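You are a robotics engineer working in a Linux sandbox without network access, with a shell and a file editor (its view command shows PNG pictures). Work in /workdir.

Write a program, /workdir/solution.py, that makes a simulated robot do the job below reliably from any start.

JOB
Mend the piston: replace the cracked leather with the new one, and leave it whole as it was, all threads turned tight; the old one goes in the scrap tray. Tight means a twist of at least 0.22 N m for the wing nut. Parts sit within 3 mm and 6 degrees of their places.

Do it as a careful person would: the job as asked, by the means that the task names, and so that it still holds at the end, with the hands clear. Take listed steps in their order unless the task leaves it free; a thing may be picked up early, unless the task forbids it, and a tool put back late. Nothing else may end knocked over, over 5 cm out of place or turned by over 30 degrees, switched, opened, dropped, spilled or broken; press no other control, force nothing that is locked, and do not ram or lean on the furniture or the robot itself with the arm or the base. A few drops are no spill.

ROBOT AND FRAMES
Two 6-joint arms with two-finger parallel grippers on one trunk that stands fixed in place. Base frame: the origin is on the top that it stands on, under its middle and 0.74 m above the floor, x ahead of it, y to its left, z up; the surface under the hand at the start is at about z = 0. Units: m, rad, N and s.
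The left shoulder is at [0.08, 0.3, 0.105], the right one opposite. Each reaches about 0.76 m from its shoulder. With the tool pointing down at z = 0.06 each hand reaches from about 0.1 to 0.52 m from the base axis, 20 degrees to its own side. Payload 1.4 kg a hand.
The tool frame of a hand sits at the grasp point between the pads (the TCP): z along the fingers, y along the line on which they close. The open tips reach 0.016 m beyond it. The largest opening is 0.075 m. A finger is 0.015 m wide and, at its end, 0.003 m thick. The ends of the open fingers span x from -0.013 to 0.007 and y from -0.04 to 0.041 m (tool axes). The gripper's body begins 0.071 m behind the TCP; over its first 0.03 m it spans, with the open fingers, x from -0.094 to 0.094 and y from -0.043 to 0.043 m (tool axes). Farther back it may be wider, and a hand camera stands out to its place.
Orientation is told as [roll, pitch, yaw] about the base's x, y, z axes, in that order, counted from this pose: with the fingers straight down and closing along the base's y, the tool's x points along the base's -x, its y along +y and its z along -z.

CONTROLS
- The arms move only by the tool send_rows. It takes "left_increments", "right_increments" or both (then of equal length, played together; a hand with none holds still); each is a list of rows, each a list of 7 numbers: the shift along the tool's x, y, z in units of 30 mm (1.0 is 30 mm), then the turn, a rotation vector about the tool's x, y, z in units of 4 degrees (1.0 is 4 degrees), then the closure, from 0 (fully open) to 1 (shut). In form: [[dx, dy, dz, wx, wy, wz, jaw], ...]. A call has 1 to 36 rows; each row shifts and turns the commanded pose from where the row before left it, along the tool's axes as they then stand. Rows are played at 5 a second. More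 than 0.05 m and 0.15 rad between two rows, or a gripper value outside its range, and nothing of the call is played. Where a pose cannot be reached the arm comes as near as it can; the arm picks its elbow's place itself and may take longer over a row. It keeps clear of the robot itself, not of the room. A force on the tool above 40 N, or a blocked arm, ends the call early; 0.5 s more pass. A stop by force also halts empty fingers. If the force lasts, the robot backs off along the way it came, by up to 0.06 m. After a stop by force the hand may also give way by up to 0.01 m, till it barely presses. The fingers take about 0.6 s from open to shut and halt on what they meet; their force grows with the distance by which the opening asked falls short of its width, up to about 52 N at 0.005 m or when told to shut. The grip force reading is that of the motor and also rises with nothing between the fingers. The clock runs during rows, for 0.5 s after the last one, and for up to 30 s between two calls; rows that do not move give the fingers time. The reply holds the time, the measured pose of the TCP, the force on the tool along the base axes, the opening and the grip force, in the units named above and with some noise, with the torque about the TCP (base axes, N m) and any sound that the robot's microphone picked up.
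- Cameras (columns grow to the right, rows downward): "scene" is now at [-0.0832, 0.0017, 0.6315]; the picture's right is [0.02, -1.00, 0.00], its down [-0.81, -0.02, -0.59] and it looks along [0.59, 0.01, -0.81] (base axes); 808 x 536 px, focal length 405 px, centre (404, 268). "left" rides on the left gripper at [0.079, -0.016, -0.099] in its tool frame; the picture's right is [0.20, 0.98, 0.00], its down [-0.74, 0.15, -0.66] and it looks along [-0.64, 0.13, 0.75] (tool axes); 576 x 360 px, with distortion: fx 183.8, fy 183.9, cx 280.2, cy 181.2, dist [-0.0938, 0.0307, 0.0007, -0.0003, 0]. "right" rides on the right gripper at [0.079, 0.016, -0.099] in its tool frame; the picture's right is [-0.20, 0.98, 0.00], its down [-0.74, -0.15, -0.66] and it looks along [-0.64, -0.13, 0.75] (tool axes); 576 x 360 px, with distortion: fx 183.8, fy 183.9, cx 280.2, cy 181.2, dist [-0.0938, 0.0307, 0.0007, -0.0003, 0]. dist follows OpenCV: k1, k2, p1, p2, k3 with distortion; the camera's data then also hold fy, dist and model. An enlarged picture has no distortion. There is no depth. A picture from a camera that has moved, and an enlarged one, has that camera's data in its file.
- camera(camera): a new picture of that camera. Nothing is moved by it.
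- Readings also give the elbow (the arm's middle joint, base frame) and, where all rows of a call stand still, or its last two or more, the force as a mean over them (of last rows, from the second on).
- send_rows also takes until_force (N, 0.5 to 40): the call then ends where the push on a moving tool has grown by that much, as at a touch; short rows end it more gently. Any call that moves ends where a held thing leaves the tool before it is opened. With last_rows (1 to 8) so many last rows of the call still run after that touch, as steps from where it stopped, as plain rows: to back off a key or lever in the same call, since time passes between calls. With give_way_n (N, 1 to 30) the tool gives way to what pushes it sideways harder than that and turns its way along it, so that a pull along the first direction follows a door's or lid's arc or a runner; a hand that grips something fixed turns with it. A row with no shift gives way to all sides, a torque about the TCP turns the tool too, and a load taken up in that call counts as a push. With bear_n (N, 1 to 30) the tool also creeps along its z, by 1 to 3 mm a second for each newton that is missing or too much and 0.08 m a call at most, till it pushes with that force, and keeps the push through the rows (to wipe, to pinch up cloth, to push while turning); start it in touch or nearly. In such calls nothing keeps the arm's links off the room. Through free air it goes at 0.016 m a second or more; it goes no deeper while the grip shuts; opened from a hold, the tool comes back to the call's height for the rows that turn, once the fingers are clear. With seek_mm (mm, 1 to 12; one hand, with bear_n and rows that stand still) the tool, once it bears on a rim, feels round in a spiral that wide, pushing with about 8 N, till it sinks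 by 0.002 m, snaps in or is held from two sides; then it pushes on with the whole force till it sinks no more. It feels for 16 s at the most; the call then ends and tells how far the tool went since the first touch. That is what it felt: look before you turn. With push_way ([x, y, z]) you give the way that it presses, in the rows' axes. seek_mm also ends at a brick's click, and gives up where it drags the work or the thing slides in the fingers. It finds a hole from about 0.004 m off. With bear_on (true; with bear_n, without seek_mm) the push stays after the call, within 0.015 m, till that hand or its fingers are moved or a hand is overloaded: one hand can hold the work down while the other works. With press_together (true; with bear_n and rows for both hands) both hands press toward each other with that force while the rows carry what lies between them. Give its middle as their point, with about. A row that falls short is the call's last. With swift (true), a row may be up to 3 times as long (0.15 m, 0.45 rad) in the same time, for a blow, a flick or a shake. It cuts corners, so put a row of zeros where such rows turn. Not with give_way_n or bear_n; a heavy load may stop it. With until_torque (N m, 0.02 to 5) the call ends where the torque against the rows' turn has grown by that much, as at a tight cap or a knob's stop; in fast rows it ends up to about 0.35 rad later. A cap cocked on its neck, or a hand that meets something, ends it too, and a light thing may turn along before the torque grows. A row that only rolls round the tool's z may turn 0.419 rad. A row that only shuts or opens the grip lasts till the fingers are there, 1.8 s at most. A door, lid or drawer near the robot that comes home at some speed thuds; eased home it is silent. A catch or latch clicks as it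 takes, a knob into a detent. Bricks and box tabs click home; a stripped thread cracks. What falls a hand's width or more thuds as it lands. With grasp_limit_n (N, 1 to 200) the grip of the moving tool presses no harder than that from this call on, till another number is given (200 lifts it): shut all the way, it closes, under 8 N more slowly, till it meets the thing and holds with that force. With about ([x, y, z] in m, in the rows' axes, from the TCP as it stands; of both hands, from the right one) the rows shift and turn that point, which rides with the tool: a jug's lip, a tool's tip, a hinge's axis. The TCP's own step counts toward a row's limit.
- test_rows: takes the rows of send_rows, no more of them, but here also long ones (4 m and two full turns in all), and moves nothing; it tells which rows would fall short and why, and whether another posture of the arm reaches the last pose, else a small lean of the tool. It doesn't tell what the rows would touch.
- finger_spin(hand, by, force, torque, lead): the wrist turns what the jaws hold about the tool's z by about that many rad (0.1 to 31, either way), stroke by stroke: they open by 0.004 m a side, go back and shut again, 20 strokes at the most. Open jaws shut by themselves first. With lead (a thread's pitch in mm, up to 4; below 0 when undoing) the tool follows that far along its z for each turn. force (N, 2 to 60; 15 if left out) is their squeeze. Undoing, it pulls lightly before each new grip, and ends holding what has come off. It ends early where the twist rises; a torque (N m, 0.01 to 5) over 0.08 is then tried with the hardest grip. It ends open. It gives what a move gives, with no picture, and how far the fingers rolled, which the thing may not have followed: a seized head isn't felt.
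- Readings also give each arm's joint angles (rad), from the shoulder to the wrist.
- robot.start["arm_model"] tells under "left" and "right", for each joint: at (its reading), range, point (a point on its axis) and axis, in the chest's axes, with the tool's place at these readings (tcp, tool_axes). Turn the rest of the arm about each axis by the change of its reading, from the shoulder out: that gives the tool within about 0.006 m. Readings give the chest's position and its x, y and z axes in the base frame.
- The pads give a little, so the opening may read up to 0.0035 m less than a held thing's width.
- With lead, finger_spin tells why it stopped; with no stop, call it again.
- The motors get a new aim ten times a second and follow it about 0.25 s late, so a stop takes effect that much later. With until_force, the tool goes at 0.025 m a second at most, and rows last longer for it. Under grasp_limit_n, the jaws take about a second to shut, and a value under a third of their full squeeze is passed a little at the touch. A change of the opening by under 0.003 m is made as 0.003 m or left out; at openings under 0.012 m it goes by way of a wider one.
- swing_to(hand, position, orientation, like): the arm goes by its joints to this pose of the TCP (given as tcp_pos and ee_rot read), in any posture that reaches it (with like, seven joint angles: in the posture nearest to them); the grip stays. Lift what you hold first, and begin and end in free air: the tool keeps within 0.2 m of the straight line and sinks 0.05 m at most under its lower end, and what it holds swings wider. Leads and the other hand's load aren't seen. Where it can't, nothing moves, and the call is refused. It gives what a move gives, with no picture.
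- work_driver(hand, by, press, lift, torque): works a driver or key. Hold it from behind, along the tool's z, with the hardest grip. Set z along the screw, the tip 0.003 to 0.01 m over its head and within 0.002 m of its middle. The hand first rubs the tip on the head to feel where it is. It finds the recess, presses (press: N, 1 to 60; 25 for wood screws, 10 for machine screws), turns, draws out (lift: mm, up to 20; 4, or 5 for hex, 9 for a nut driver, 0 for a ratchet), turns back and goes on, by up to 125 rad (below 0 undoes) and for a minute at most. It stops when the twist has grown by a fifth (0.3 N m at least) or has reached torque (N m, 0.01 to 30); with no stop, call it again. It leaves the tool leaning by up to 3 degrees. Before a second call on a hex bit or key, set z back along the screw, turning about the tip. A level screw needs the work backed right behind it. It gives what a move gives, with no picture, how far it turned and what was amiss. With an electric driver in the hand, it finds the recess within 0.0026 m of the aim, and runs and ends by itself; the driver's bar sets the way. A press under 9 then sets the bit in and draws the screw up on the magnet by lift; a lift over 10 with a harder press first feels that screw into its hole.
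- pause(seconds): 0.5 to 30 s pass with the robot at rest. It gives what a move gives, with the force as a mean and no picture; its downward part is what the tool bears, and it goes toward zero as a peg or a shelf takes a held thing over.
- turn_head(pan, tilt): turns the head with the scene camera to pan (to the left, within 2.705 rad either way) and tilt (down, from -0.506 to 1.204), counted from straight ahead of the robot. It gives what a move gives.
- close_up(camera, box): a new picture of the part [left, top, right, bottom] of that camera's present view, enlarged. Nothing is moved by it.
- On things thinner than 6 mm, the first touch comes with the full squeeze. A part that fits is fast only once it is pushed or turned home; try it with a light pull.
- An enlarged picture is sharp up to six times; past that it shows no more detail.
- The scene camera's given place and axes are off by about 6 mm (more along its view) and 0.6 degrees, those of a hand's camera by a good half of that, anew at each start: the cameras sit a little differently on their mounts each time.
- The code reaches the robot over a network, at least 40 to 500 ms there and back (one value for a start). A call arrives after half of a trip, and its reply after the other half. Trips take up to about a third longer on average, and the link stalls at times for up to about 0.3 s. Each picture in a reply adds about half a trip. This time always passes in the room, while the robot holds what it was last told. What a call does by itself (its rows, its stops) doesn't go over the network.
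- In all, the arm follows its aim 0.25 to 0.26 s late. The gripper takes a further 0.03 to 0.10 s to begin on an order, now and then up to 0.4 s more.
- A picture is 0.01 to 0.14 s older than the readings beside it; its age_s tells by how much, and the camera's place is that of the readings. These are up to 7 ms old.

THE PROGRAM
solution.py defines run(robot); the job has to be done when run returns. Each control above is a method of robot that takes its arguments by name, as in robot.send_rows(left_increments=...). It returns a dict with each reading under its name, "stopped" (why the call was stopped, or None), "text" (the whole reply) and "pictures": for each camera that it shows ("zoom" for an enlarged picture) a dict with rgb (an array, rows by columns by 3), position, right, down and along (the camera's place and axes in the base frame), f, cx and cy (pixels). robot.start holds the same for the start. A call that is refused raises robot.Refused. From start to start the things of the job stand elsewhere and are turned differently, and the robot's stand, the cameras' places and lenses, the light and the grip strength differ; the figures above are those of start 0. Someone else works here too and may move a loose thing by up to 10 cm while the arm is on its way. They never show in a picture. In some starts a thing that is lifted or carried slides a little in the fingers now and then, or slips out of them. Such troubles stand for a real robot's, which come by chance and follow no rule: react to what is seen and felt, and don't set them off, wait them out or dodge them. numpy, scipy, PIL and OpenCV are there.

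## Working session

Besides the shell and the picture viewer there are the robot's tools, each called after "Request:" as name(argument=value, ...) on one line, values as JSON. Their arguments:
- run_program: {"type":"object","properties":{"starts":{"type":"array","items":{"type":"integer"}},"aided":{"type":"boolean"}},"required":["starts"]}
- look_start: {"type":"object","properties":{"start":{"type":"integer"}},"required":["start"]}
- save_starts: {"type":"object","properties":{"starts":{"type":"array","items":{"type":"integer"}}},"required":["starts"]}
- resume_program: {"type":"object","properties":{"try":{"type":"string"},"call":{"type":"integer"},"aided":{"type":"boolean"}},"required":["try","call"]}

Start 0 reads:
t: 0.0
left_tcp_pos: [0.3938, 0.2959, 0.1218]
left_ee_rot: [-0.007, 0.019, 0.002]
left_contact_force: [0.0, -0.2, 0.8]
left_wrist_torque: [-0.01, 0.0, 0.0]
left_finger_gap: 0.0749
left_gripper_force: 0.0
left_joint angles: [0.009, 0.433, 0.0, 1.314, 1.414, 1.564, 0.009]
left_elbow: [0.1912, 0.2991, 0.345]
right_tcp_pos: [0.3969, -0.2957, 0.1244]
right_ee_rot: [0.007, 0.015, -0.007]
right_contact_force: [0.1, 0.3, 0.5]
right_wrist_torque: [-0.04, -0.03, 0.0]
right_finger_gap: 0.0749
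right_gripper_force: 0.1
right_joint angles: [0.007, 0.445, 0.0, 1.285, 1.429, 1.564, 0.014]
right_elbow: [0.1931, -0.2989, 0.3432]
chest position: [0.0, 0.0002, 0.1051]
chest axes: [[1.0, 0.0, 0.0], [0.0, 1.0, 0.0], [0.0, 0.0, 1.0]]
head pan, tilt: [0.023, 0.937]
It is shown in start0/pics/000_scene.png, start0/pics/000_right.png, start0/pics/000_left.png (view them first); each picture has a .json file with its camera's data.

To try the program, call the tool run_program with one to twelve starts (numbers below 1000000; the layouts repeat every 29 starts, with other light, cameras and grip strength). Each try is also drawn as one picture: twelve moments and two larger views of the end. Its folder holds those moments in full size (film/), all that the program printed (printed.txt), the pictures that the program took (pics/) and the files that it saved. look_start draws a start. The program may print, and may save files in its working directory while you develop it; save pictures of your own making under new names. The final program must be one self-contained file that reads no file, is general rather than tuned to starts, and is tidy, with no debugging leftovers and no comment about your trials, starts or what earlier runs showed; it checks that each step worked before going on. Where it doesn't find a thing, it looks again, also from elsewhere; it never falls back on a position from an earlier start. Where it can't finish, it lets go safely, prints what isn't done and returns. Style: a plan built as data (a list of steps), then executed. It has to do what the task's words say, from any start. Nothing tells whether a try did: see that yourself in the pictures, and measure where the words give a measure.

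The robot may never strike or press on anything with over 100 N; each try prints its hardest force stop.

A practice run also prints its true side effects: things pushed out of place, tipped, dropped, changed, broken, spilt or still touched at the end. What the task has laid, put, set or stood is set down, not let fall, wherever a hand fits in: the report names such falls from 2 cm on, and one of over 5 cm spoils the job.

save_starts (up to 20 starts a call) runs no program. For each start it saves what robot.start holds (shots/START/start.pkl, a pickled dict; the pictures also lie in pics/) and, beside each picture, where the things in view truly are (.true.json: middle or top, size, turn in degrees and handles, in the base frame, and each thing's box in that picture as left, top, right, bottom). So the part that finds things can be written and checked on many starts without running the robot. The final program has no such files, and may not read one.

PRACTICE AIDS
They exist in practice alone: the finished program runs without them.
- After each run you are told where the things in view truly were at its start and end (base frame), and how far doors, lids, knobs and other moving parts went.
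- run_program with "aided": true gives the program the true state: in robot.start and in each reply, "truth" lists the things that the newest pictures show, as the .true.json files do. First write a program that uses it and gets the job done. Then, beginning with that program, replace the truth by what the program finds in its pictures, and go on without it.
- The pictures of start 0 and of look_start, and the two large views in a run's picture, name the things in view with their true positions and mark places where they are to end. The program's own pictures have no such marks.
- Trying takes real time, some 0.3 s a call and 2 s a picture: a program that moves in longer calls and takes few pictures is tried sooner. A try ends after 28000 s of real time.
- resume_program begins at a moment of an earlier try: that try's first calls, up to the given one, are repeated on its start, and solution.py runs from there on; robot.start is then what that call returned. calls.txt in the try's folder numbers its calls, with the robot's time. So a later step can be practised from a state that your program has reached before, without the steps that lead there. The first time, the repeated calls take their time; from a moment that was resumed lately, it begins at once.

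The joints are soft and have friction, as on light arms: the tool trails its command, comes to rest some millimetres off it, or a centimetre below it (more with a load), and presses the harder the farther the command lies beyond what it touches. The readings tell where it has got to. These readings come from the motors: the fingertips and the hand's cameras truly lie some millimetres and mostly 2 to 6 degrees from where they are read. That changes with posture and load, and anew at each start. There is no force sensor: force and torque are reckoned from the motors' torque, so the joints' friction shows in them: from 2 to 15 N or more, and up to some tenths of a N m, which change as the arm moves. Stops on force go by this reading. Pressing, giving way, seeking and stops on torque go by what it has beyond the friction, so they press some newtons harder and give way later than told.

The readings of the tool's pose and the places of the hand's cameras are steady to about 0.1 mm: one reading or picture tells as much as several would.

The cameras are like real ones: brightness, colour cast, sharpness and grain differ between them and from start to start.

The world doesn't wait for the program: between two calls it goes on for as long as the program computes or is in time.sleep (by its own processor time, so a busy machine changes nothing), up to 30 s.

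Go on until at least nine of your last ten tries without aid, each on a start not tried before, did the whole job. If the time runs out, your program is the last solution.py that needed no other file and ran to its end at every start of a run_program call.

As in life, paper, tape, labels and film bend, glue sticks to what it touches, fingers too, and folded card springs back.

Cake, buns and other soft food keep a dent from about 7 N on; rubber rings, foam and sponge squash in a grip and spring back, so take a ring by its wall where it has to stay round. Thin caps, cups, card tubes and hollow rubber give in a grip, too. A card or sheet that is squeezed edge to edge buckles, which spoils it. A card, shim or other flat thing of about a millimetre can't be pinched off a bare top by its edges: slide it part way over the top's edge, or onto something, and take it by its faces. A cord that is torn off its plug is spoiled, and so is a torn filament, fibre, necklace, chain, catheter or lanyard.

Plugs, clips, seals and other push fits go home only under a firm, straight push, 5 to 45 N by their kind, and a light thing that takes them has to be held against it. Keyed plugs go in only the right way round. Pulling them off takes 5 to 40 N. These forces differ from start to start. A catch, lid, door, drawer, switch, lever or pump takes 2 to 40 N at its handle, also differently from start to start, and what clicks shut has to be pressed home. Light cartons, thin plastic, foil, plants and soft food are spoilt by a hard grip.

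```bash
cd /workdir; ls -laR . | head -50; cat start0/pics/*.json; nproc; python3 -c "import sys,numpy,scipy,cv2;print(sys.version,numpy.__version__,scipy.__version__,cv2.__version__)"
```

```text
.:
total 16
drwxr-xr-x  4 agent agent 4096 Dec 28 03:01 .
drwxr-xr-x 22 root  root  4096 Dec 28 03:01 ..
drwxr-xr-x  2 agent agent 4096 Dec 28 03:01 pics
drwxr-xr-x  3 agent agent 4096 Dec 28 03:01 start0

./pics:
total 8
drwxr-xr-x 2 agent agent 4096 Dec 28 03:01 .
drwxr-xr-x 4 agent agent 4096 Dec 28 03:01 ..

./start0:
total 12
drwxr-xr-x 3 agent agent 4096 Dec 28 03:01 .
drwxr-xr-x 4 agent agent 4096 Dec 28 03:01 ..
drwxr-xr-x 2 agent agent 4096 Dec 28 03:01 pics

./start0/pics:
total 1064
drwxr-xr-x 2 agent agent   4096 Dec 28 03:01 .
drwxr-xr-x 3 agent agent   4096 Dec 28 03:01 ..
-rw-r--r-- 1 agent agent    277 Jan  1  1970 000_left.json
-rw-r--r-- 1 agent agent 231182 Jan  1  1970 000_left.png
-rw-r--r-- 1 agent agent    278 Jan  1  1970 000_right.json
-rw-r--r-- 1 agent agent 285268 Jan  1  1970 000_right.png
-rw-r--r-- 1 agent agent    198 Jan  1  1970 000_scene.json
-rw-r--r-- 1 agent agent 546240 Jan  1  1970 000_scene.png
{"position": [0.3165, 0.2779, 0.2225], "right": [-0.2035, 0.9791, -0.0021], "down": [0.751, 0.1575, 0.6412], "along": [0.6282, 0.1288, -0.7673], "f": 183.8, "cx": 280.2, "cy": 181.2, "fy": 183.9, "dist": [-0.0938, 0.0307, 0.0007, -0.0003, 0], "model": "radial", "age_s": 0.107}{"position": [0.3191, -0.2789, 0.2266], "right": [0.2097, 0.9778, 0.003], "down": [0.7488, -0.1626, 0.6425], "along": [0.6287, -0.1325, -0.7663], "f": 183.8, "cx": 280.2, "cy": 181.2, "fy": 183.9, "dist": [-0.0938, 0.0307, 0.0007, -0.0003, 0], "model": "radial", "age_s": 0.083}{"position": [-0.0832, 0.0017, 0.6315], "right": [0.0222, -0.9998, 0.0], "down": [-0.8058, -0.0179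, -0.5919], "along": [0.5917, 0.0131, -0.806], "f": 405.2, "cx": 404.0, "cy": 268.0, "age_s": 0.096}2
3.13.15 (main, Aug  5 2026, 12:25:43) [GCC 15.3.0] 2.3.5 1.16.1 4.12.0
```

View /workdir/start0/pics/000_scene.png

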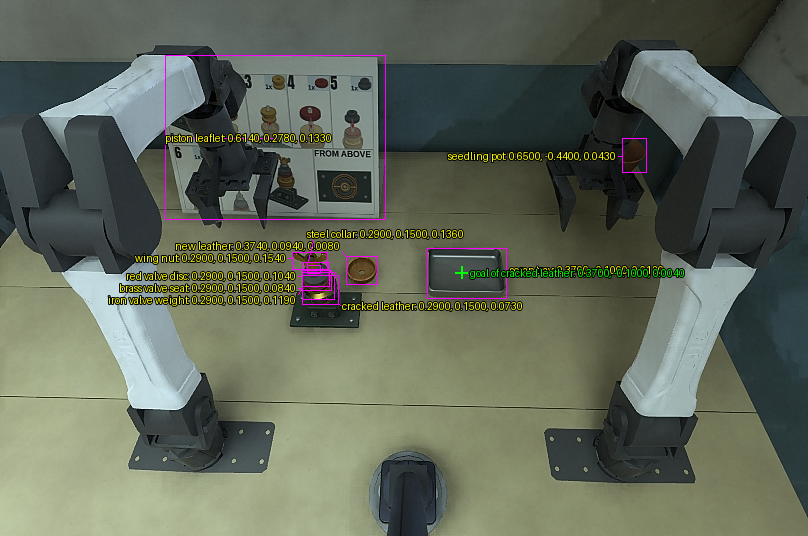

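View /workdir/start0/pics/000_right.png

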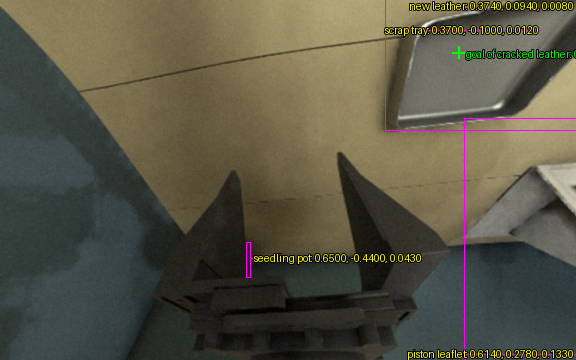

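View /workdir/start0/pics/000_left.png

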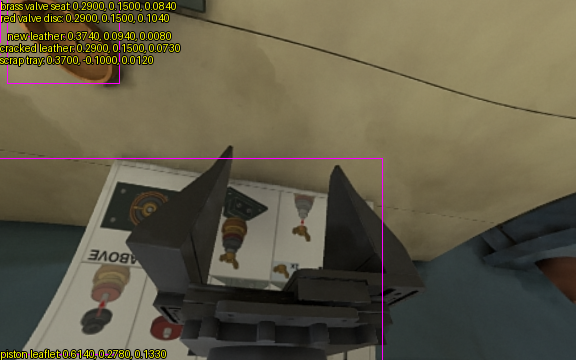

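Request:
save_starts(starts=[0,1,2,3,4,5,6,7,8,9,10,11,12,13,14])

```text
shots/0: start.pkl, pics/000_scene.true.json, pics/000_right.true.json, pics/000_left.true.json
shots/1: start.pkl, pics/000_scene.true.json, pics/000_right.true.json, pics/000_left.true.json
shots/2: start.pkl, pics/000_scene.true.json, pics/000_right.true.json, pics/000_left.true.json
shots/3: start.pkl, pics/000_scene.true.json, pics/000_right.true.json, pics/000_left.true.json
shots/4: start.pkl, pics/000_scene.true.json, pics/000_right.true.json, pics/000_left.true.json
shots/5: start.pkl, pics/000_scene.true.json, pics/000_right.true.json, pics/000_left.true.json
shots/6: start.pkl, pics/000_scene.true.json, pics/000_right.true.json, pics/000_left.true.json
shots/7: start.pkl, pics/000_scene.true.json, pics/000_right.true.json, pics/000_left.true.json
shots/8: start.pkl, pics/000_scene.true.json, pics/000_right.true.json, pics/000_left.true.json
shots/9: start.pkl, pics/000_scene.true.json, pics/000_right.true.json, pics/000_left.true.json
shots/10: start.pkl, pics/000_scene.true.json, pics/000_right.true.json, pics/000_left.true.json
shots/11: start.pkl, pics/000_scene.true.json, pics/000_right.true.json, pics/000_left.true.json
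shots/12: start.pkl, pics/000_scene.true.json, pics/000_right.true.json, pics/000_left.true.json
shots/13: start.pkl, pics/000_scene.true.json, pics/000_right.true.json, pics/000_left.true.json
shots/14: start.pkl, pics/000_scene.true.json, pics/000_right.true.json, pics/000_left.true.json
```

```bash
cd /workdir; ls shots shots/0 shots/0/pics; cat shots/0/pics/*scene*.true.json; python3 -c "
import pickle
s=pickle.load(open('shots/0/start.pkl','rb'))
for k,v in s.items():
    if k!='pictures': print(k,repr(v))
print({k:list(v) for k,v in s['pictures'].items()})
"
```

```text
shots:
0
1
10
11
12
13
14
2
3
4
5
6
7
8
9

shots/0:
pics
start.pkl

shots/0/pics:
000_left.json
000_left.png
000_left.true.json
000_right.json
000_right.png
000_right.true.json
000_scene.json
000_scene.png
000_scene.true.json
{"time_s": 0.0, "things": [{"name": "new leather", "centre": [0.374, 0.094, 0.008], "size": [0.057, 0.057, 0.015], "yaw": -98.0, "tilt": 0, "foot_top_z": [0.0, 0.015], "box": [346, 256, 377, 284]}, {"name": "brass valve seat", "centre": [0.29, 0.15, 0.084], "size": [0.048, 0.048, 0.03], "yaw": -90.0, "tilt": 0, "foot_top_z": [0.069, 0.099], "box": [302, 272, 334, 299]}, {"name": "red valve disc", "centre": [0.29, 0.15, 0.104], "size": [0.044, 0.044, 0.009], "yaw": -90.0, "tilt": 0, "foot_top_z": [0.099, 0.108], "box": [302, 270, 331, 290]}, {"name": "iron valve weight", "centre": [0.29, 0.15, 0.119], "size": [0.041, 0.041, 0.022], "yaw": -90.0, "tilt": 0, "foot_top_z": [0.108, 0.13], "box": [302, 262, 329, 286]}, {"name": "steel collar", "centre": [0.29, 0.15, 0.136], "size": [0.021, 0.021, 0.012], "yaw": -90.0, "tilt": 0, "foot_top_z": [0.13, 0.142], "box": [307, 265, 320, 273]}, {"name": "wing nut", "centre": [0.29, 0.15, 0.154], "size": [0.05, 0.024, 0.024], "yaw": -90.0,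 "tilt": 0, "foot_top_z": [0.142, 0.166], "box": [292, 252, 327, 269]}, {"name": "cracked leather", "centre": [0.29, 0.15, 0.073], "size": [0.057, 0.057, 0.015], "yaw": -90.0, "tilt": 0, "foot_top_z": [0.066, 0.081], "box": [302, 275, 338, 304]}, {"name": "scrap", "top": [0.37, -0.1, 0.004], "size": [0.134, 0.094], "yaw": -90.0}, {"name": "piston leaflet", "centre": [0.614, 0.278, 0.133], "size": [0.42, 0.193, 0.265], "yaw": -91.0, "tilt": 0, "foot_top_z": [0.0, 0.265], "box": [165, 55, 385, 219]}, {"name": "scrap tray", "centre": [0.37, -0.1, 0.012], "size": [0.14, 0.1, 0.024], "yaw": -90.0, "tilt": 0, "foot_top_z": [0.0, 0.024], "box": [427, 248, 506, 298]}, {"name": "seedling pot", "centre": [0.65, -0.44, 0.043], "size": [0.1, 0.1, 0.086], "yaw": 0.0, "tilt": 0, "foot_top_z": [0.0, 0.086], "box": [622, 138, 646, 172]}]}stopped None
text 't: 0.0\nleft_tcp_pos: [0.3938, 0.2959, 0.1218]\nleft_ee_rot: [-0.007, 0.019, 0.002]\nleft_contact_force: [0.0, -0.2, 0.8]\nleft_wrist_torque: [-0.01, 0.0, 0.0]\nleft_finger_gap: 0.0749\nleft_gripper_force: 0.0\nleft_joint angles: [0.009, 0.433, 0.0, 1.314, 1.414, 1.564, 0.009]\nleft_elbow: [0.1912, 0.2991, 0.345]\nright_tcp_pos: [0.3969, -0.2957, 0.1244]\nright_ee_rot: [0.007, 0.015, -0.007]\nright_contact_force: [0.1, 0.3, 0.5]\nright_wrist_torque: [-0.04, -0.03, 0.0]\nright_finger_gap: 0.0749\nright_gripper_force: 0.1\nright_joint angles: [0.007, 0.445, 0.0, 1.285, 1.429, 1.564, 0.014]\nright_elbow: [0.1931, -0.2989, 0.3432]\nchest position: [0.0, 0.0002, 0.1051]\nchest axes: [[1.0, 0.0, 0.0], [0.0, 1.0, 0.0], [0.0, 0.0, 1.0]]\nhead pan, tilt: [0.023, 0.937]'
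t 0.0
left_tcp_pos [0.3938, 0.2959, 0.1218]
left_ee_rot [-0.007, 0.019, 0.002]
left_contact_force [0.0, -0.2, 0.8]
left_wrist_torque [-0.01, 0.0, 0.0]
left_finger_gap 0.0749
left_gripper_force 0.0
left_joint angles [0.009, 0.433, 0.0, 1.314, 1.414, 1.564, 0.009]
left_elbow [0.1912, 0.2991, 0.345]
right_tcp_pos [0.3969, -0.2957, 0.1244]
right_ee_rot [0.007, 0.015, -0.007]
right_contact_force [0.1, 0.3, 0.5]
right_wrist_torque [-0.04, -0.03, 0.0]
right_finger_gap 0.0749
right_gripper_force 0.1
right_joint angles [0.007, 0.445, 0.0, 1.285, 1.429, 1.564, 0.014]
right_elbow [0.1931, -0.2989, 0.3432]
chest position [0.0, 0.0002, 0.1051]
chest axes [[1.0, 0.0, 0.0], [0.0, 1.0, 0.0], [0.0, 0.0, 1.0]]
head pan, tilt [0.023, 0.937]
arm_model {'left': {'at': [0.00855, 0.43197, 0.00017, 1.31388, 1.41424, 1.56434, 0.0096], 'range': [[-2.58309, 3.01942], [-1.53589, 2.05949], [0.0, 0.0], [0.03491, 3.05433], [-1.53589, 1.53589], [0.03491, 3.10669], [-2.05949, 2.05949]], 'point': [[0.06, 0.3, -0.0409], [0.08, 0.2998, 0.0], [0.08, 0.2998, 0.0], [0.1905, 0.2989, 0.2398], [0.4422, 0.2967, 0.2562], [0.4803, 0.2964, 0.1815], [0.4402, 0.2965, 0.1469]], 'axis': [[0.0, 0.0, -1.0], [0.0085, 1.0, 0.0], [0.0, 0.0, 0.0], [0.0085, 1.0, 0.0], [0.0085, 1.0, 0.0], [0.9998, -0.0085, -0.0185], [0.0186, 0.0063, 0.9998]], 'slides': [False, False, False, False, False, False, False], 'tcp': [0.3938, 0.2957, 0.0167], 'tool_axes': [[-0.9998, -0.001, 0.0186], [-0.0011, 1.0, -0.0062], [-0.0186, -0.0063, -0.9998]]}, 'right': {'at': [0.00768, 0.44436, 0.0, 1.28491, 1.42855, 1.56382, 0.01414], 'range': [[-2.58309, 3.01942], [-1.53589, 2.05949], [0.0, 0.0], [0.03491, 3.05433], [-1.53589, 1.53589], [0.03491, 3.10669], [-2.05949, 2.05949]], 'point': [[0.06, -0.3, -0.0409], [0.08, -0.2998, 0.0], [0.08, -0.2998, 0.0], [0.1935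, -0.2989, 0.2384], [0.4449, -0.297, 0.259], [0.4832, -0.2967, 0.1844], [0.4431, -0.2968, 0.1497]], 'axis': [[0.0, 0.0, 1.0], [-0.0077, 1.0, 0.0], [0.0, 0.0, 0.0], [-0.0077, 1.0, 0.0], [-0.0077, 1.0, 0.0], [-0.9998, -0.0077, 0.0162], [-0.0163, 0.0069, -0.9998]], 'slides': [False, False, False, False, False, False, False], 'tcp': [0.397, -0.2956, 0.0195], 'tool_axes': [[-0.9998, 0.0064, 0.0163], [0.0065, 1.0, 0.0068], [-0.0163, 0.0069, -0.9998]]}}
{'scene': ['position', 'right', 'down', 'along', 'f', 'cx', 'cy', 'age_s', 'rgb'], 'right': ['position', 'right', 'down', 'along', 'f', 'cx', 'cy', 'fy', 'dist', 'model', 'age_s', 'rgb'], 'left': ['position', 'right', 'down', 'along', 'f', 'cx', 'cy', 'fy', 'dist', 'model', 'age_s', 'rgb']}
```

Request:
save_starts(starts=[15,16,17,18,19,20,21,22,23,24,25,26,27,28])

```text
shots/15: start.pkl, pics/000_scene.true.json, pics/000_right.true.json, pics/000_left.true.json
shots/16: start.pkl, pics/000_scene.true.json, pics/000_right.true.json, pics/000_left.true.json
shots/17: start.pkl, pics/000_scene.true.json, pics/000_right.true.json, pics/000_left.true.json
shots/18: start.pkl, pics/000_scene.true.json, pics/000_right.true.json, pics/000_left.true.json
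shots/19: start.pkl, pics/000_scene.true.json, pics/000_right.true.json, pics/000_left.true.json
shots/20: start.pkl, pics/000_scene.true.json, pics/000_right.true.json, pics/000_left.true.json
shots/21: start.pkl, pics/000_scene.true.json, pics/000_right.true.json, pics/000_left.true.json
shots/22: start.pkl, pics/000_scene.true.json, pics/000_right.true.json, pics/000_left.true.json
shots/23: start.pkl, pics/000_scene.true.json, pics/000_right.true.json, pics/000_left.true.json
shots/24: start.pkl, pics/000_scene.true.json, pics/000_right.true.json, pics/000_left.true.json
shots/25: start.pkl, pics/000_scene.true.json, pics/000_right.true.json, pics/000_left.true.json
shots/26: start.pkl, pics/000_scene.true.json, pics/000_right.true.json, pics/000_left.true.json
shots/27: start.pkl, pics/000_scene.true.json, pics/000_right.true.json, pics/000_left.true.json
shots/28: start.pkl, pics/000_scene.true.json, pics/000_right.true.json, pics/000_left.true.json
```

```bash
cd /workdir; python3 -c "
import json,pickle
for i in range(29):
    t=json.load(open(f'shots/{i}/pics/000_scene.true.json'))['things']
    s=pickle.load(open(f'shots/{i}/start.pkl','rb'))
    d={x['name']:x for x in t}
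    def f(n):
        x=d.get(n)
        return '-' if x is None else '%.3f,%.3f,%.3f/%d'%(*x['centre'],x['yaw'])
    oth=[(x['name'],x['centre'][:2]) for x in t if x['name'] not in ('new leather','brass valve seat','red valve disc','iron valve weight','steel collar','wing nut','cracked leather','scrap','scrap tray','piston leaflet')]
    print(i,'nut',f('wing nut'),'new',f('new leather'),'tray',f('scrap tray'),'leaf',f('piston leaflet'),oth)
print({tuple((x['name'],tuple(x['size']),tuple(x.get('foot_top_z',()))) for x in json.load(open(f'shots/{i}/pics/000_scene.true.json'))['things'][:7]) for i in range(29)})
"
```

```text
0 nut 0.290,0.150,0.154/-90 new 0.374,0.094,0.008/-98 tray 0.370,-0.100,0.012/-90 leaf 0.614,0.278,0.133/-91 [('seedling pot', [0.65, -0.44])]
1 nut 0.290,0.150,0.154/-90 new 0.393,0.100,0.008/24 tray 0.370,-0.100,0.012/-90 leaf 0.560,0.275,0.133/-89 [('seedling pot', [0.65, -0.44])]
2 nut 0.290,0.150,0.154/-90 new 0.162,0.165,0.008/-50 tray 0.370,-0.100,0.012/-90 leaf 0.575,0.190,0.133/-98 [('seedling pot', [0.65, -0.44])]
3 nut 0.290,0.150,0.154/-90 new 0.155,0.144,0.008/155 tray 0.293,-0.107,0.012/172 leaf 0.564,0.289,0.133/-83 [('seedling pot', [0.65, -0.44])]
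4 nut 0.290,0.150,0.154/-90 new 0.172,0.151,0.008/138 tray 0.370,-0.100,0.012/-90 leaf 0.571,0.173,0.133/-96 [('seedling pot', [0.65, -0.44])]
5 nut 0.290,-0.050,0.154/-90 new 0.255,0.073,0.008/143 tray 0.250,-0.314,0.012/-135 leaf 0.559,-0.028,0.133/-84 [('seedling pot', [0.65, -0.64])]
6 nut 0.290,0.150,0.154/-90 new 0.141,0.081,0.008/-128 tray 0.283,-0.094,0.012/-90 leaf 0.594,0.235,0.133/-90 [('seedling pot', [0.65, -0.44])]
7 nut 0.290,0.150,0.154/-90 new 0.190,0.122,0.008/153 tray 0.298,-0.054,0.012/-7 leaf 0.539,0.209,0.133/-89 [('seedling pot', [0.65, -0.44])]
8 nut 0.290,0.150,0.154/-90 new 0.165,0.041,0.008/-149 tray 0.370,-0.100,0.012/-90 leaf 0.615,0.194,0.133/-92 [('seedling pot', [0.65, -0.44])]
9 nut 0.290,0.150,0.154/-90 new 0.353,0.078,0.008/41 tray 0.370,-0.100,0.012/-90 leaf 0.570,0.152,0.133/-91 [('seedling pot', [0.65, -0.44])]
10 nut 0.290,0.150,0.154/-90 new 0.195,-0.076,0.008/11 tray 0.370,-0.100,0.012/-90 leaf 0.557,0.168,0.133/-91 [('seedling pot', [0.65, -0.44])]
11 nut 0.290,0.150,0.154/-90 new 0.318,0.020,0.008/89 tray 0.370,-0.100,0.012/-90 leaf 0.593,0.223,0.133/-85 [('seedling pot', [0.65, -0.44])]
12 nut 0.290,0.150,0.154/-90 new 0.148,0.178,0.008/-135 tray 0.370,-0.100,0.012/-90 leaf 0.575,0.160,0.133/-92 [('seedling pot', [0.65, -0.44])]
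13 nut 0.290,0.150,0.154/-90 new 0.193,0.135,0.008/37 tray 0.297,-0.080,0.012/154 leaf 0.572,0.251,0.133/-85 [('seedling pot', [0.65, -0.44])]
14 nut 0.290,0.150,0.154/-90 new 0.132,0.185,0.008/47 tray 0.228,-0.113,0.012/69 leaf 0.586,0.305,0.133/-100 [('seedling pot', [0.65, -0.44])]
15 nut 0.290,0.150,0.154/-90 new 0.229,0.024,0.008/17 tray 0.370,-0.100,0.012/-90 leaf 0.495,0.314,0.133/-73 [('seedling pot', [0.65, -0.44])]
16 nut 0.290,0.150,0.154/-90 new 0.167,0.093,0.008/-110 tray 0.283,-0.116,0.012/62 leaf 0.570,0.251,0.133/-94 [('seedling pot', [0.65, -0.44])]
17 nut 0.190,0.150,0.154/-90 new 0.309,0.077,0.008/80 tray 0.270,-0.100,0.012/-90 leaf 0.509,0.223,0.133/-87 [('seedling pot', [0.55, -0.44])]
18 nut 0.290,0.150,0.154/-90 new 0.102,0.046,0.008/-42 tray 0.370,-0.100,0.012/-90 leaf 0.497,0.320,0.133/-100 [('seedling pot', [0.65, -0.44])]
19 nut 0.290,0.150,0.154/-90 new 0.218,0.026,0.008/63 tray 0.370,-0.100,0.012/-90 leaf 0.613,0.268,0.133/-89 [('seedling pot', [0.65, -0.44])]
20 nut 0.290,0.150,0.154/-90 new 0.403,0.113,0.008/-90 tray 0.370,-0.100,0.012/-90 leaf 0.575,0.299,0.133/-96 [('seedling pot', [0.65, -0.44])]
21 nut 0.290,0.150,0.154/-90 new 0.337,0.260,0.008/-95 tray 0.370,-0.100,0.012/-90 leaf 0.526,0.266,0.133/-94 [('seedling pot', [0.65, -0.44])]
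22 nut 0.290,0.150,0.154/-90 new 0.222,-0.007,0.008/17 tray 0.370,-0.100,0.012/-90 leaf 0.571,0.193,0.133/-91 [('seedling pot', [0.65, -0.44])]
23 nut 0.290,0.150,0.154/-90 new 0.145,-0.003,0.008/90 tray 0.370,-0.100,0.012/-90 leaf 0.475,0.319,0.133/-100 [('seedling pot', [0.65, -0.44])]
24 nut 0.290,0.150,0.154/-90 new 0.385,0.075,0.008/-143 tray 0.370,-0.100,0.012/-90 leaf 0.586,0.200,0.133/-85 [('seedling pot', [0.65, -0.44])]
25 nut 0.290,0.150,0.154/-90 new 0.232,0.008,0.008/-173 tray 0.370,-0.100,0.012/-90 leaf 0.588,0.242,0.133/-97 [('seedling pot', [0.65, -0.44])]
26 nut 0.240,0.150,0.154/-90 new 0.116,-0.086,0.008/56 tray 0.320,-0.100,0.012/-90 leaf 0.533,0.179,0.133/-83 [('seedling pot', [0.6, -0.44])]
27 nut 0.290,0.150,0.154/-90 new 0.225,0.016,0.008/101 tray 0.370,-0.100,0.012/-90 leaf 0.558,0.296,0.133/-103 [('seedling pot', [0.65, -0.44])]
28 nut 0.290,0.150,0.154/-90 new 0.151,0.089,0.008/153 tray 0.370,-0.100,0.012/-90 leaf 0.526,0.202,0.133/-89 [('seedling pot', [0.65, -0.44])]
{(('new leather', (0.057, 0.057, 0.015), (0.0, 0.015)), ('brass valve seat', (0.048, 0.048, 0.03), (0.069, 0.099)), ('red valve disc', (0.044, 0.044, 0.009), (0.099, 0.108)), ('iron valve weight', (0.041, 0.041, 0.022), (0.108, 0.13)), ('wing nut', (0.05, 0.024, 0.024), (0.142, 0.166)), ('cracked leather', (0.057, 0.057, 0.015), (0.066, 0.081)), ('scrap', (0.134, 0.094), ())), (('new leather', (0.057, 0.057, 0.015), (0.0, 0.015)), ('brass valve seat', (0.048, 0.048, 0.03), (0.069, 0.099)), ('red valve disc', (0.044, 0.044, 0.009), (0.099, 0.108)), ('iron valve weight', (0.041, 0.041, 0.022), (0.108, 0.13)), ('steel collar', (0.021, 0.021, 0.012), (0.13, 0.142)), ('wing nut', (0.05, 0.024, 0.024), (0.142, 0.166)), ('cracked leather', (0.057, 0.057, 0.015), (0.066, 0.081)))}
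```

```bash
cd /workdir; cat > solution.py <<'E'
import numpy as np, pickle
from PIL import Image
def run(robot):
    def z(name, cam, box):
        r=robot.close_up(camera=cam, box=box)
        p=r['pictures']['zoom']
        print(name,{k:v for k,v in p.items() if k!='rgb'},p['rgb'].shape)
        Image.fromarray(p['rgb']).save(name+'.png')
        return r
    r=z('piston','scene',[260,240,395,330])
    print(r['text']); print(r.keys())
    # left arm aside
    r=robot.send_rows(left_increments=[[0.5,1,-0.3,0,0,0,0]]*9)
    print(r['text']); print(r['pictures'].keys())
    z('leaf','scene',[160,50,400,220])
    z('leaf1','scene',[160,55,295,145])
    z('leaf2','scene',[260,55,395,145])
    z('leaf3','scene',[160,135,295,225])
    z('leaf4','scene',[260,135,395,225])
    print(robot.start.get('truth'))
    print([a for a in dir(robot) if not a.startswith('_')])
E
```

```text
(no output)
```

Request:
run_program(starts=[0], aided=true)

```text
start 0: the program ran to its end; ended at 6 s after 7 calls; force stops 0; side effects: none; picture: runs/003_start0/film.png
truly, at the start (base frame, m): new leather middle [0.374, 0.094, 0.008], turned -98.0 degrees; brass valve seat middle [0.29, 0.15, 0.084], turned -90.0 degrees; red valve disc middle [0.29, 0.15, 0.104], turned -90.0 degrees; iron valve weight middle [0.29, 0.15, 0.119], turned -90.0 degrees; steel collar middle [0.29, 0.15, 0.136], turned -90.0 degrees; wing nut middle [0.29, 0.15, 0.154], turned -90.0 degrees; cracked leather middle [0.29, 0.15, 0.073], turned -90.0 degrees; scrap top [0.37, -0.1, 0.004], turned -90.0 degrees; piston leaflet middle [0.614, 0.278, 0.133], turned -91.0 degrees; scrap tray middle [0.37, -0.1, 0.012], turned -90.0 degrees; seedling pot middle [0.65, -0.44,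 0.043], turned 0.0 degrees
truly, at the end (base frame, m): new leather middle [0.374, 0.094, 0.008], turned -98.0 degrees; brass valve seat middle [0.29, 0.15, 0.084], turned -90.0 degrees; red valve disc middle [0.29, 0.15, 0.104], turned -90.0 degrees; iron valve weight middle [0.29, 0.15, 0.119], turned -90.0 degrees; steel collar middle [0.29, 0.15, 0.136], turned -90.0 degrees; wing nut middle [0.29, 0.15, 0.154], turned -90.0 degrees; cracked leather middle [0.29, 0.15, 0.073], turned -90.0 degrees; scrap top [0.37, -0.1, 0.004], turned -90.0 degrees; scrap tray middle [0.37, -0.1, 0.012], turned -90.0 degrees; seedling pot middle [0.65, -0.44, 0.043], turned 0.0 degrees; piston leaflet middle [0.614, 0.278, 0.133], turned -91.0 degrees
rray([ 0.0222, -0.9998,  0.    ]), 'down': array([-0.8058, -0.0179, -0.5919]), 'along': array([ 0.5917,  0.0131, -0.806 ]), 'f': 2413.1, 'cx': 1455.2, 'cy': 1268.5, 'age_s': 0.091} (536, 808, 3)
leaf2 {'position': array([-0.0832,  0.0017,  0.6315]), 'right': array([ 0.0222, -0.9998,  0.    ]), 'down': array([-0.8058, -0.0179, -0.5919]), 'along': array([ 0.5917,  0.0131, -0.806 ]), 'f': 2413.1, 'cx': 859.6, 'cy': 1268.5, 'age_s': 0.095} (536, 808, 3)
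leaf3 {'position': array([-0.0832,  0.0017,  0.6315]), 'right': array([ 0.0222, -0.9998,  0.    ]), 'down': array([-0.8058, -0.0179, -0.5919]), 'along': array([ 0.5917,  0.0131, -0.806 ]), 'f': 2413.1, 'cx': 1455.2, 'cy': 792.1, 'age_s': 0.088} (536, 808, 3)
leaf4 {'position': array([-0.0832,  0.0017,  0.6315]), 'right': array([ 0.0222, -0.9998,  0.    ]), 'down': array([-0.8058, -0.0179, -0.5919]), 'along': array([ 0.5917,  0.0131, -0.806 ]), 'f': 2413.1, 'cx': 859.6, 'cy': 792.1, 'age_s': 0.115} (536, 808, 3)
[{'name': 'new leather', 'centre': [0.374, 0.094, 0.008], 'size': [0.057, 0.057, 0.015], 'yaw': -98.0, 'tilt': 0, 'foot_top_z': [0.0, 0.015]}, {'name': 'brass valve seat', 'centre': [0.29, 0.15, 0.084], 'size': [0.048, 0.048, 0.03], 'yaw': -90.0, 'tilt': 0, 'foot_top_z': [0.069, 0.099]}, {'name': 'red valve disc', 'centre': [0.29, 0.15, 0.104], 'size': [0.044, 0.044, 0.009], 'yaw': -90.0, 'tilt': 0, 'foot_top_z': [0.099, 0.108]}, {'name': 'iron valve weight', 'centre': [0.29, 0.15, 0.119], 'size': [0.041, 0.041, 0.022], 'yaw': -90.0, 'tilt': 0, 'foot_top_z': [0.108, 0.13]}, {'name': 'steel collar', 'centre': [0.29, 0.15, 0.136], 'size': [0.021, 0.021, 0.012], 'yaw': -90.0, 'tilt': 0, 'foot_top_z': [0.13, 0.142]}, {'name': 'wing nut', 'centre': [0.29, 0.15, 0.154], 'size': [0.05, 0.024, 0.024], 'yaw': -90.0, 'tilt': 0, 'foot_top_z': [0.142, 0.166]}, {'name': 'cracked leather', 'centre': [0.29, 0.15, 0.073], 'size': [0.057, 0.057, 0.015], 'yaw': -90.0, 'tilt': 0, 'foot_top_z': [0.066, 0.081]}, {'name': 'scrap', 'top': [0.37, -0.1, 0.004], 'size': [0.134, 0.094], 'yaw': -90.0}, {'name': 'piston leaflet', 'centre': [0.614, 0.278, 0.133], 'size': [0.42, 0.193, 0.265], 'yaw': -91.0, 'tilt': 0, 'foot_top_z': [0.0, 0.265]}, {'name': 'scrap tray', 'centre': [0.37, -0.1, 0.012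], 'size': [0.14, 0.1, 0.024], 'yaw': -90.0, 'tilt': 0, 'foot_top_z': [0.0, 0.024]}, {'name': 'seedling pot', 'centre': [0.65, -0.44, 0.043], 'size': [0.1, 0.1, 0.086], 'yaw': 0.0, 'tilt': 0, 'foot_top_z': [0.0, 0.086]}]
['Refused', 'start']
```

```bash
cd /workdir; ls runs/003_start0 runs/003_start0/*/; head -c 3500 runs/003_start0/printed.txt; cat runs/003_start0/calls.txt
```

```text
runs/003_start0:
calls.txt
film
film.png
leaf.png
leaf1.png
leaf2.png
leaf3.png
leaf4.png
pics
piston.png
printed.txt
solution.py

runs/003_start0/film/:
00_0s.png
01_0s.png
02_0s.png
03_5s.png
04_5s.png
05_5s.png
06_5s.png
07_5s.png
08_5s.png
09_6s.png
10_6s.png
11_6s.png

runs/003_start0/pics/:
000_left.json
000_left.png
000_right.json
000_right.png
000_scene.json
000_scene.png
001_zoom.json
001_zoom.png
003_zoom.json
003_zoom.png
004_zoom.json
004_zoom.png
005_zoom.json
005_zoom.png
006_zoom.json
006_zoom.png
008_zoom.json
008_zoom.png
piston {'position': array([-0.0832,  0.0017,  0.6315]), 'right': array([ 0.0222, -0.9998,  0.    ]), 'down': array([-0.8058, -0.0179, -0.5919]), 'along': array([ 0.5917,  0.0131, -0.806 ]), 'f': 2413.1, 'cx': 859.6, 'cy': 166.8, 'age_s': 0.087} (536, 808, 3)
5.96 times; it has an f, cx and cy of its own
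dict_keys(['stopped', 'text', '5.96 times; it has an f, cx and cy of its own', 'truth', 'pictures'])
t: 2.7
left_tcp_pos: [0.3207, 0.4457, 0.1599]
left_ee_rot: [-0.01, 0.033, 0.006]
left_contact_force: [1.0, -0.1, -0.6]
left_wrist_torque: [0.03, -0.01, -0.01]
left_finger_gap: 0.0749
left_gripper_force: 0.1
left_joint angles: [-0.445, 0.297, 0.0, 1.351, 1.529, 1.574, -0.44]
left_elbow: [0.148, 0.3422, 0.357]
left hand out of reach, approached as far as the arm can: row 6 (row 6: joint 4 at its end (1 is at the shoulder); short by 0.035 m and 0.0 rad)
right_tcp_pos: [0.3969, -0.2955, 0.1244]
right_ee_rot: [0.007, 0.016, -0.005]
right_contact_force: [0.0, 0.1, -0.1]
right_wrist_torque: [-0.01, 0.0, 0.04]
right_finger_gap: 0.0749
right_gripper_force: 0.2
right_joint angles: [0.009, 0.445, 0.0, 1.285, 1.429, 1.564, 0.014]
right_elbow: [0.1931, -0.2989, 0.3432]
left joints allow a turn about the tool's z of: [1.571, -2.618]
chest position: [0.0, 0.0002, 0.1051]
chest axes: [[1.0, 0.0, 0.0], [0.0, 1.0, 0.0], [0.0, 0.0, 1.0]]
head pan, tilt: [0.023, 0.937]
dict_keys([])
leaf {'position': array([-0.0832,  0.0017,  0.6315]), 'right': array([ 0.0222, -0.9998,  0.    ]), 'down': array([-0.8058, -0.0179, -0.5919]), 'along': array([ 0.5917,  0.0131, -0.806 ]), 'f': 1277.5, 'cx': 795.0, 'cy': 687.3, 'age_s': 0.111} (536, 808, 3)
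leaf1 {'position': array([-0.0832,  0.0017,  0.6315]), 'right': array([ 0.0222, -0.9998,  0.    ]), 'down': array([-0.8058, -0.0179, -0.5919]), 'along': array([ 0.5917,  0.0131, -0.806 ]), 'f': 2413.1, 'cx': 1455.2, 'cy': 1268.5, 'age_s': 0.091} (536, 808, 3)
leaf2 {'position': array([-0.0832,  0.0017,  0.6315]), 'right': array([ 0.0222, -0.9998,  0.    ]), 'down': array([-0.8058, -0.0179, -0.5919]), 'along': array([ 0.5917,  0.0131, -0.806 ]), 'f': 2413.1, 'cx': 859.6, 'cy': 1268.5, 'age_s': 0.095} (536, 808, 3)
leaf3 {'position': array([-0.0832,  0.0017,  0.6315]), 'right': array([ 0.0222, -0.9998,  0.    ]), 'down': array([-0.8058, -0.0179, -0.5919]), 'along': array([ 0.5917,  0.0131, -0.806 ]), 'f': 2413.1, 'cx': 1455.2, 'cy': 792.1, 'age_s': 0.088} (536, 808, 3)
leaf4 {'position': array([-0.0832,  0.0017,  0.6315]), 'right': array([ 0.0222, -0.9998,  0.    ]), 'down': array([-0.8058, -0.0179, -0.5919]), 'along': array([ 0.5917,  0.0131, -0.806 ]), 'f': 2413.1, 'cx': 859.6, 'cy': 792.1, 'age_s': 0.115} (536, 808, 3)
[{'name': 'new leather', 'centre': [0.374, 0.094, 0.008], 'size': [0.057, 0.057, 0.015], 'yaw': -98.0, 'tilt': 0, 'foot_top_z': [0.0, 0.015]}, {'name': 'brass valve seat', 'centre': [0.29, 0.15, 0.084], 'size': [0.048, 0.048, 0.03], 'yaw': -90.0, 'tilt': 0, 'foot_top_z': [0.069, 0.099]}, {'name': 'red valve disc', 'centre': [0.29, 0.15, 0.104], 'size': [0.044, 0.044, 0.009], 'yaw': -90.0, 'tilt': 0, 'foot_top_z': [0.099, 0.108]}, {'name': 'iron valve weight', 'centre': [0.29, 0.15, 0.119], 'size': [0.041, 0.041, 0.022], 'yaw': -90.0, 'tilt': 0, 'foot_top_z': [0.108, 0.13]}, {'name': 'steel collar', 'centre': [0.29, 0.15, 0.136], 'size': [0.021, 0.021, 0.012], 'yaw': -90.0, 'tilt': 0, 'foot_top_z': [0.13, 0.142]}, {'name': 'wing nut', 'centre': [0.29, 0.15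, 0.154], 'size': [0.05, 0.024, 0.024], 'yaw': -90.0, 'til1 0.2 s close_up
2 2.7 s send_rows
3 3.0 s close_up
4 3.8 s close_up
5 4.5 s close_up
6 5.2 s close_up
7 5.9 s close_up
```

View /workdir/runs/003_start0/piston.png

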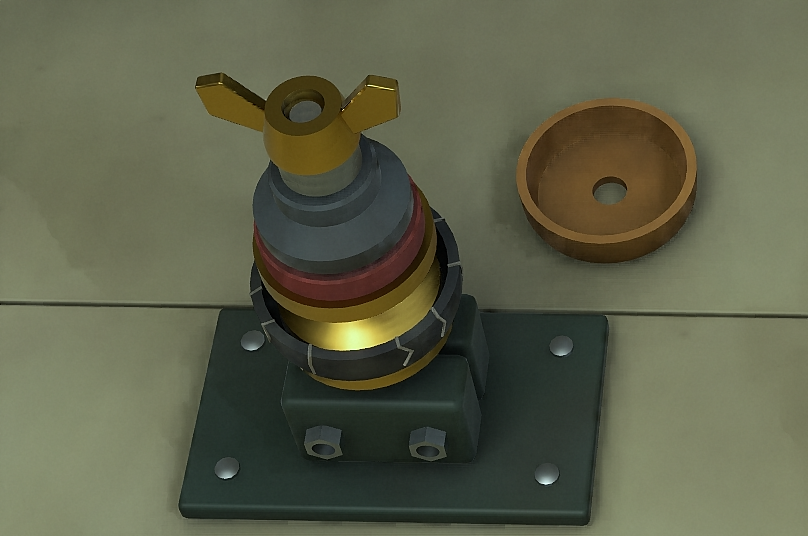

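View /workdir/runs/003_start0/leaf.png

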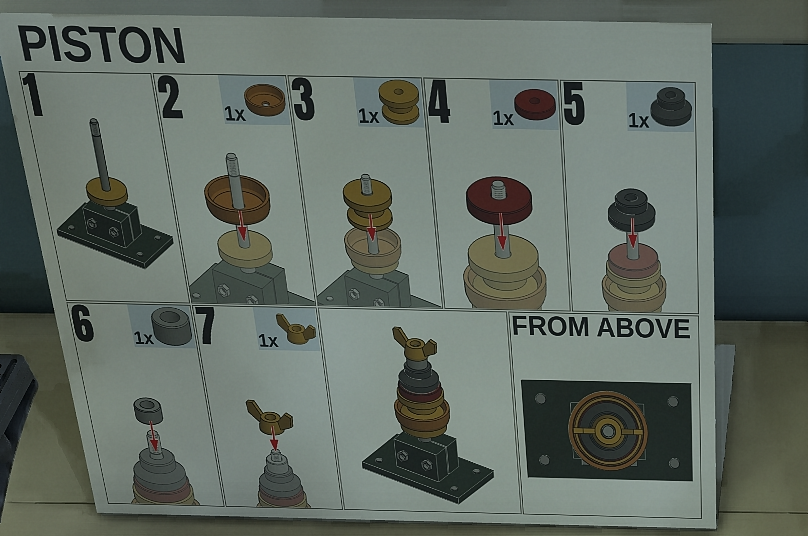

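```bash
cd /workdir/runs/003_start0; python3 -c "
from PIL import Image
ims=[Image.open(f'leaf{i}.png') for i in (1,2,3,4)]
W=Image.new('RGB',(1616,1072))
for i,m in enumerate(ims): W.paste(m,((i%2)*808,(i//2)*536))
W=W.point(lambda v:min(255,int(v*1.7)))
W.save('/tmp/leafall.png')"
```

```text
(no output)
```

View /tmp/leafall.png

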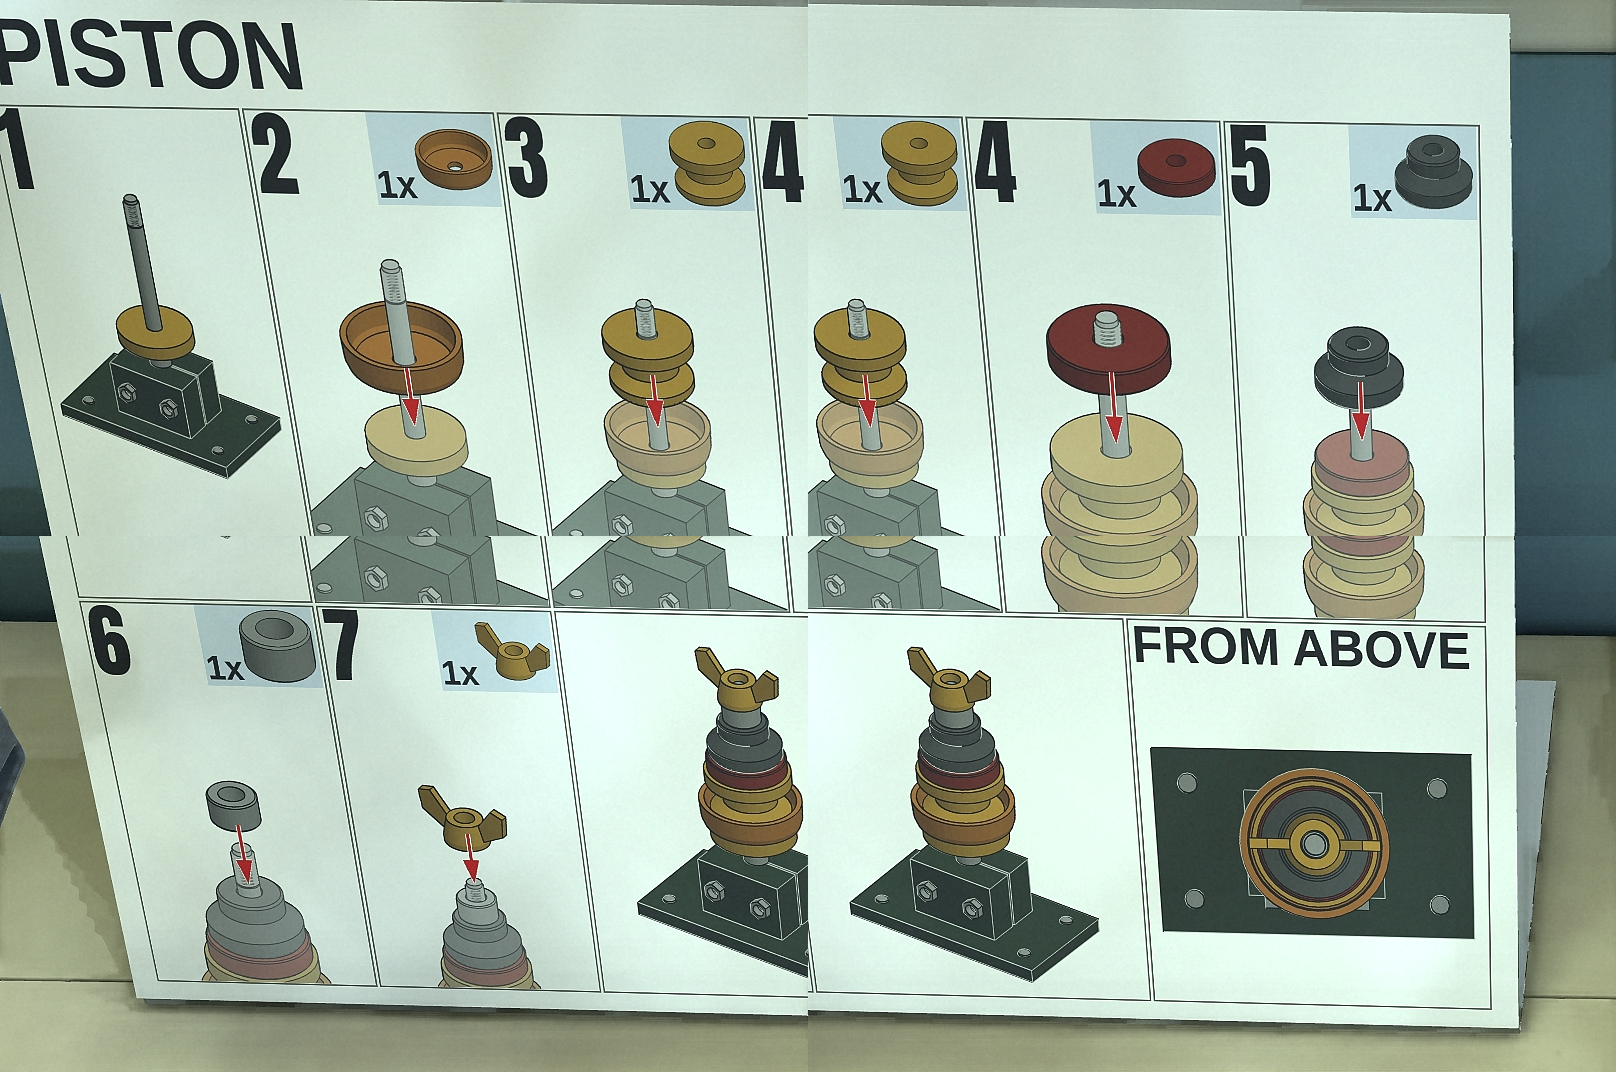

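```bash
mkdir -p /workdir/dev; cd /workdir/dev; cat > kin.py <<'E'
import numpy as np
from scipy.spatial.transform import Rotation as Rot
from scipy.optimize import least_squares
R0=np.diag([-1.,1.,-1.])
def rv(v): return Rot.from_rotvec(v).as_matrix()
def rpy(a): return Rot.from_euler('xyz',a).as_matrix()@R0
class Kin:
    def __init__(s,start,side):
        m=start['arm_model'][side]
        s.at=np.array(m['at']); s.rng=np.array(m['range']); s.pt=np.array(m['point'])+start['chest position']
        s.ax=np.array(m['axis']); s.tcp=np.array(m['tcp'])+start['chest position']; s.R=Rot.from_matrix(np.array(m['tool_axes']).T).as_matrix()
        s.idx=[0,1,3,4,5,6]
    def fk(s,q):
        R=np.eye(3); t=np.zeros(3)
        for i in s.idx:
            Ri=rv(s.ax[i]/np.linalg.norm(s.ax[i])*(q[i]-s.at[i]))
            t=t+R@(s.pt[i]-Ri@s.pt[i]); R=R@Ri
        return R@s.tcp+t,R@s.R
    def ik(s,p,R,q0=None):
        q=np.array(s.at if q0 is None else q0,float)
        def f(x):
            q[s.idx]=x; a,B=s.fk(q)
            return np.r_[a-p,0.2*Rot.from_matrix(B@R.T).as_rotvec()]
        r=least_squares(f,q[s.idx].copy()); f(r.x)
        return q,np.abs(r.fun).max()
E
python3 -c "
from kin import *
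import pickle
s=pickle.load(open('../shots/0/start.pkl','rb'))
np.set_printoptions(precision=2,suppress=True)
for side,xy in (('left',(.29,.15)),('left',(.19,.15)),('right',(.29,-.05)),('right',(.29,.15)),('left',(.29,-.05))):
    k=Kin(s,side); b=k.pt[0][:2]; az=np.arctan2(xy[1]-b[1],xy[0]-b[0])
    print(side,xy,'az',np.degrees(az).round())
    for z in (.1,.16,.175,.19,.21,.23):
        for tilt in range(0,60):
            R=rv([0,0,az])@rv([0,-np.radians(tilt),0])@R0
            q,e=k.ik(np.r_[xy,z],R)
            if e<1e-4 and (q>=k.rng[:,0]-1e-3).all() and (q<=k.rng[:,1]+1e-3).all():
                print('  z',z,'min tilt',tilt,q);break
"
```

```text
left (0.29, 0.15) az -33.0
  z 0.1 min tilt 0 [0.58 0.18 0.   1.73 1.23 1.57 0.  ]
  z 0.16 min tilt 0 [0.58 0.19 0.   1.48 1.47 1.57 0.  ]
  z 0.175 min tilt 0 [0.58 0.2  0.   1.41 1.54 1.57 0.  ]
  z 0.19 min tilt 4 [0.58 0.15 0.   1.4  1.53 1.57 0.  ]
  z 0.21 min tilt 9 [0.58 0.09 0.   1.37 1.52 1.57 0.  ]
  z 0.23 min tilt 13 [0.58 0.05 0.   1.33 1.53 1.57 0.  ]
left (0.19, 0.15) az -49.0
  z 0.1 min tilt 0 [ 0.86 -0.11  0.    2.03  1.22  1.57  0.  ]
  z 0.16 min tilt 0 [ 0.86 -0.1   0.    1.79  1.46  1.57  0.  ]
  z 0.175 min tilt 0 [ 0.86 -0.1   0.    1.72  1.52  1.57  0.  ]
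  z 0.19 min tilt 4 [ 0.86 -0.14  0.    1.69  1.53  1.57  0.  ]
  z 0.21 min tilt 10 [ 0.86 -0.21  0.    1.65  1.53  1.57  0.  ]
  z 0.23 min tilt 15 [ 0.86 -0.26  0.    1.6   1.53  1.57  0.  ]
right (0.29, -0.05) az 47.0
  z 0.1 min tilt 0 [0.83 0.44 0.   1.39 1.31 1.57 0.  ]
  z 0.16 min tilt 2 [0.83 0.43 0.   1.16 1.52 1.57 0.  ]
  z 0.175 min tilt 5 [0.83 0.39 0.   1.15 1.52 1.57 0.  ]
  z 0.19 min tilt 8 [0.83 0.35 0.   1.13 1.52 1.57 0.  ]
  z 0.21 min tilt 12 [ 0.83  0.31  0.    1.11  1.52  1.57 -0.  ]
  z 0.23 min tilt 16 [ 0.83  0.27  0.    1.07  1.52  1.57 -0.  ]
right (0.29, 0.15) az 63.0
  z 0.1 min tilt 17 [1.1  1.02 0.   0.38 1.44 1.57 0.  ]
  z 0.16 min tilt 25 [1.1  0.88 0.   0.43 1.4  1.57 0.  ]
  z 0.175 min tilt 27 [1.1  0.86 0.   0.4  1.41 1.57 0.  ]
  z 0.19 min tilt 29 [1.1  0.86 0.   0.34 1.43 1.57 0.  ]
  z 0.21 min tilt 32 [1.1  0.85 0.   0.29 1.44 1.57 0.  ]
  z 0.23 min tilt 36 [1.1  0.72 0.   0.47 1.32 1.57 0.  ]
left (0.29, -0.05) az -57.0
  z 0.1 min tilt 1 [0.99 0.82 0.   0.77 1.53 1.57 0.  ]
  z 0.16 min tilt 11 [0.99 0.65 0.   0.79 1.5  1.57 0.  ]
  z 0.175 min tilt 13 [0.99 0.64 0.   0.76 1.52 1.57 0.  ]
  z 0.19 min tilt 16 [0.99 0.59 0.   0.77 1.5  1.57 0.  ]
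  z 0.21 min tilt 19 [0.99 0.57 0.   0.72 1.51 1.57 0.  ]
  z 0.23 min tilt 23 [0.99 0.53 0.   0.72 1.49 1.57 0.  ]
```

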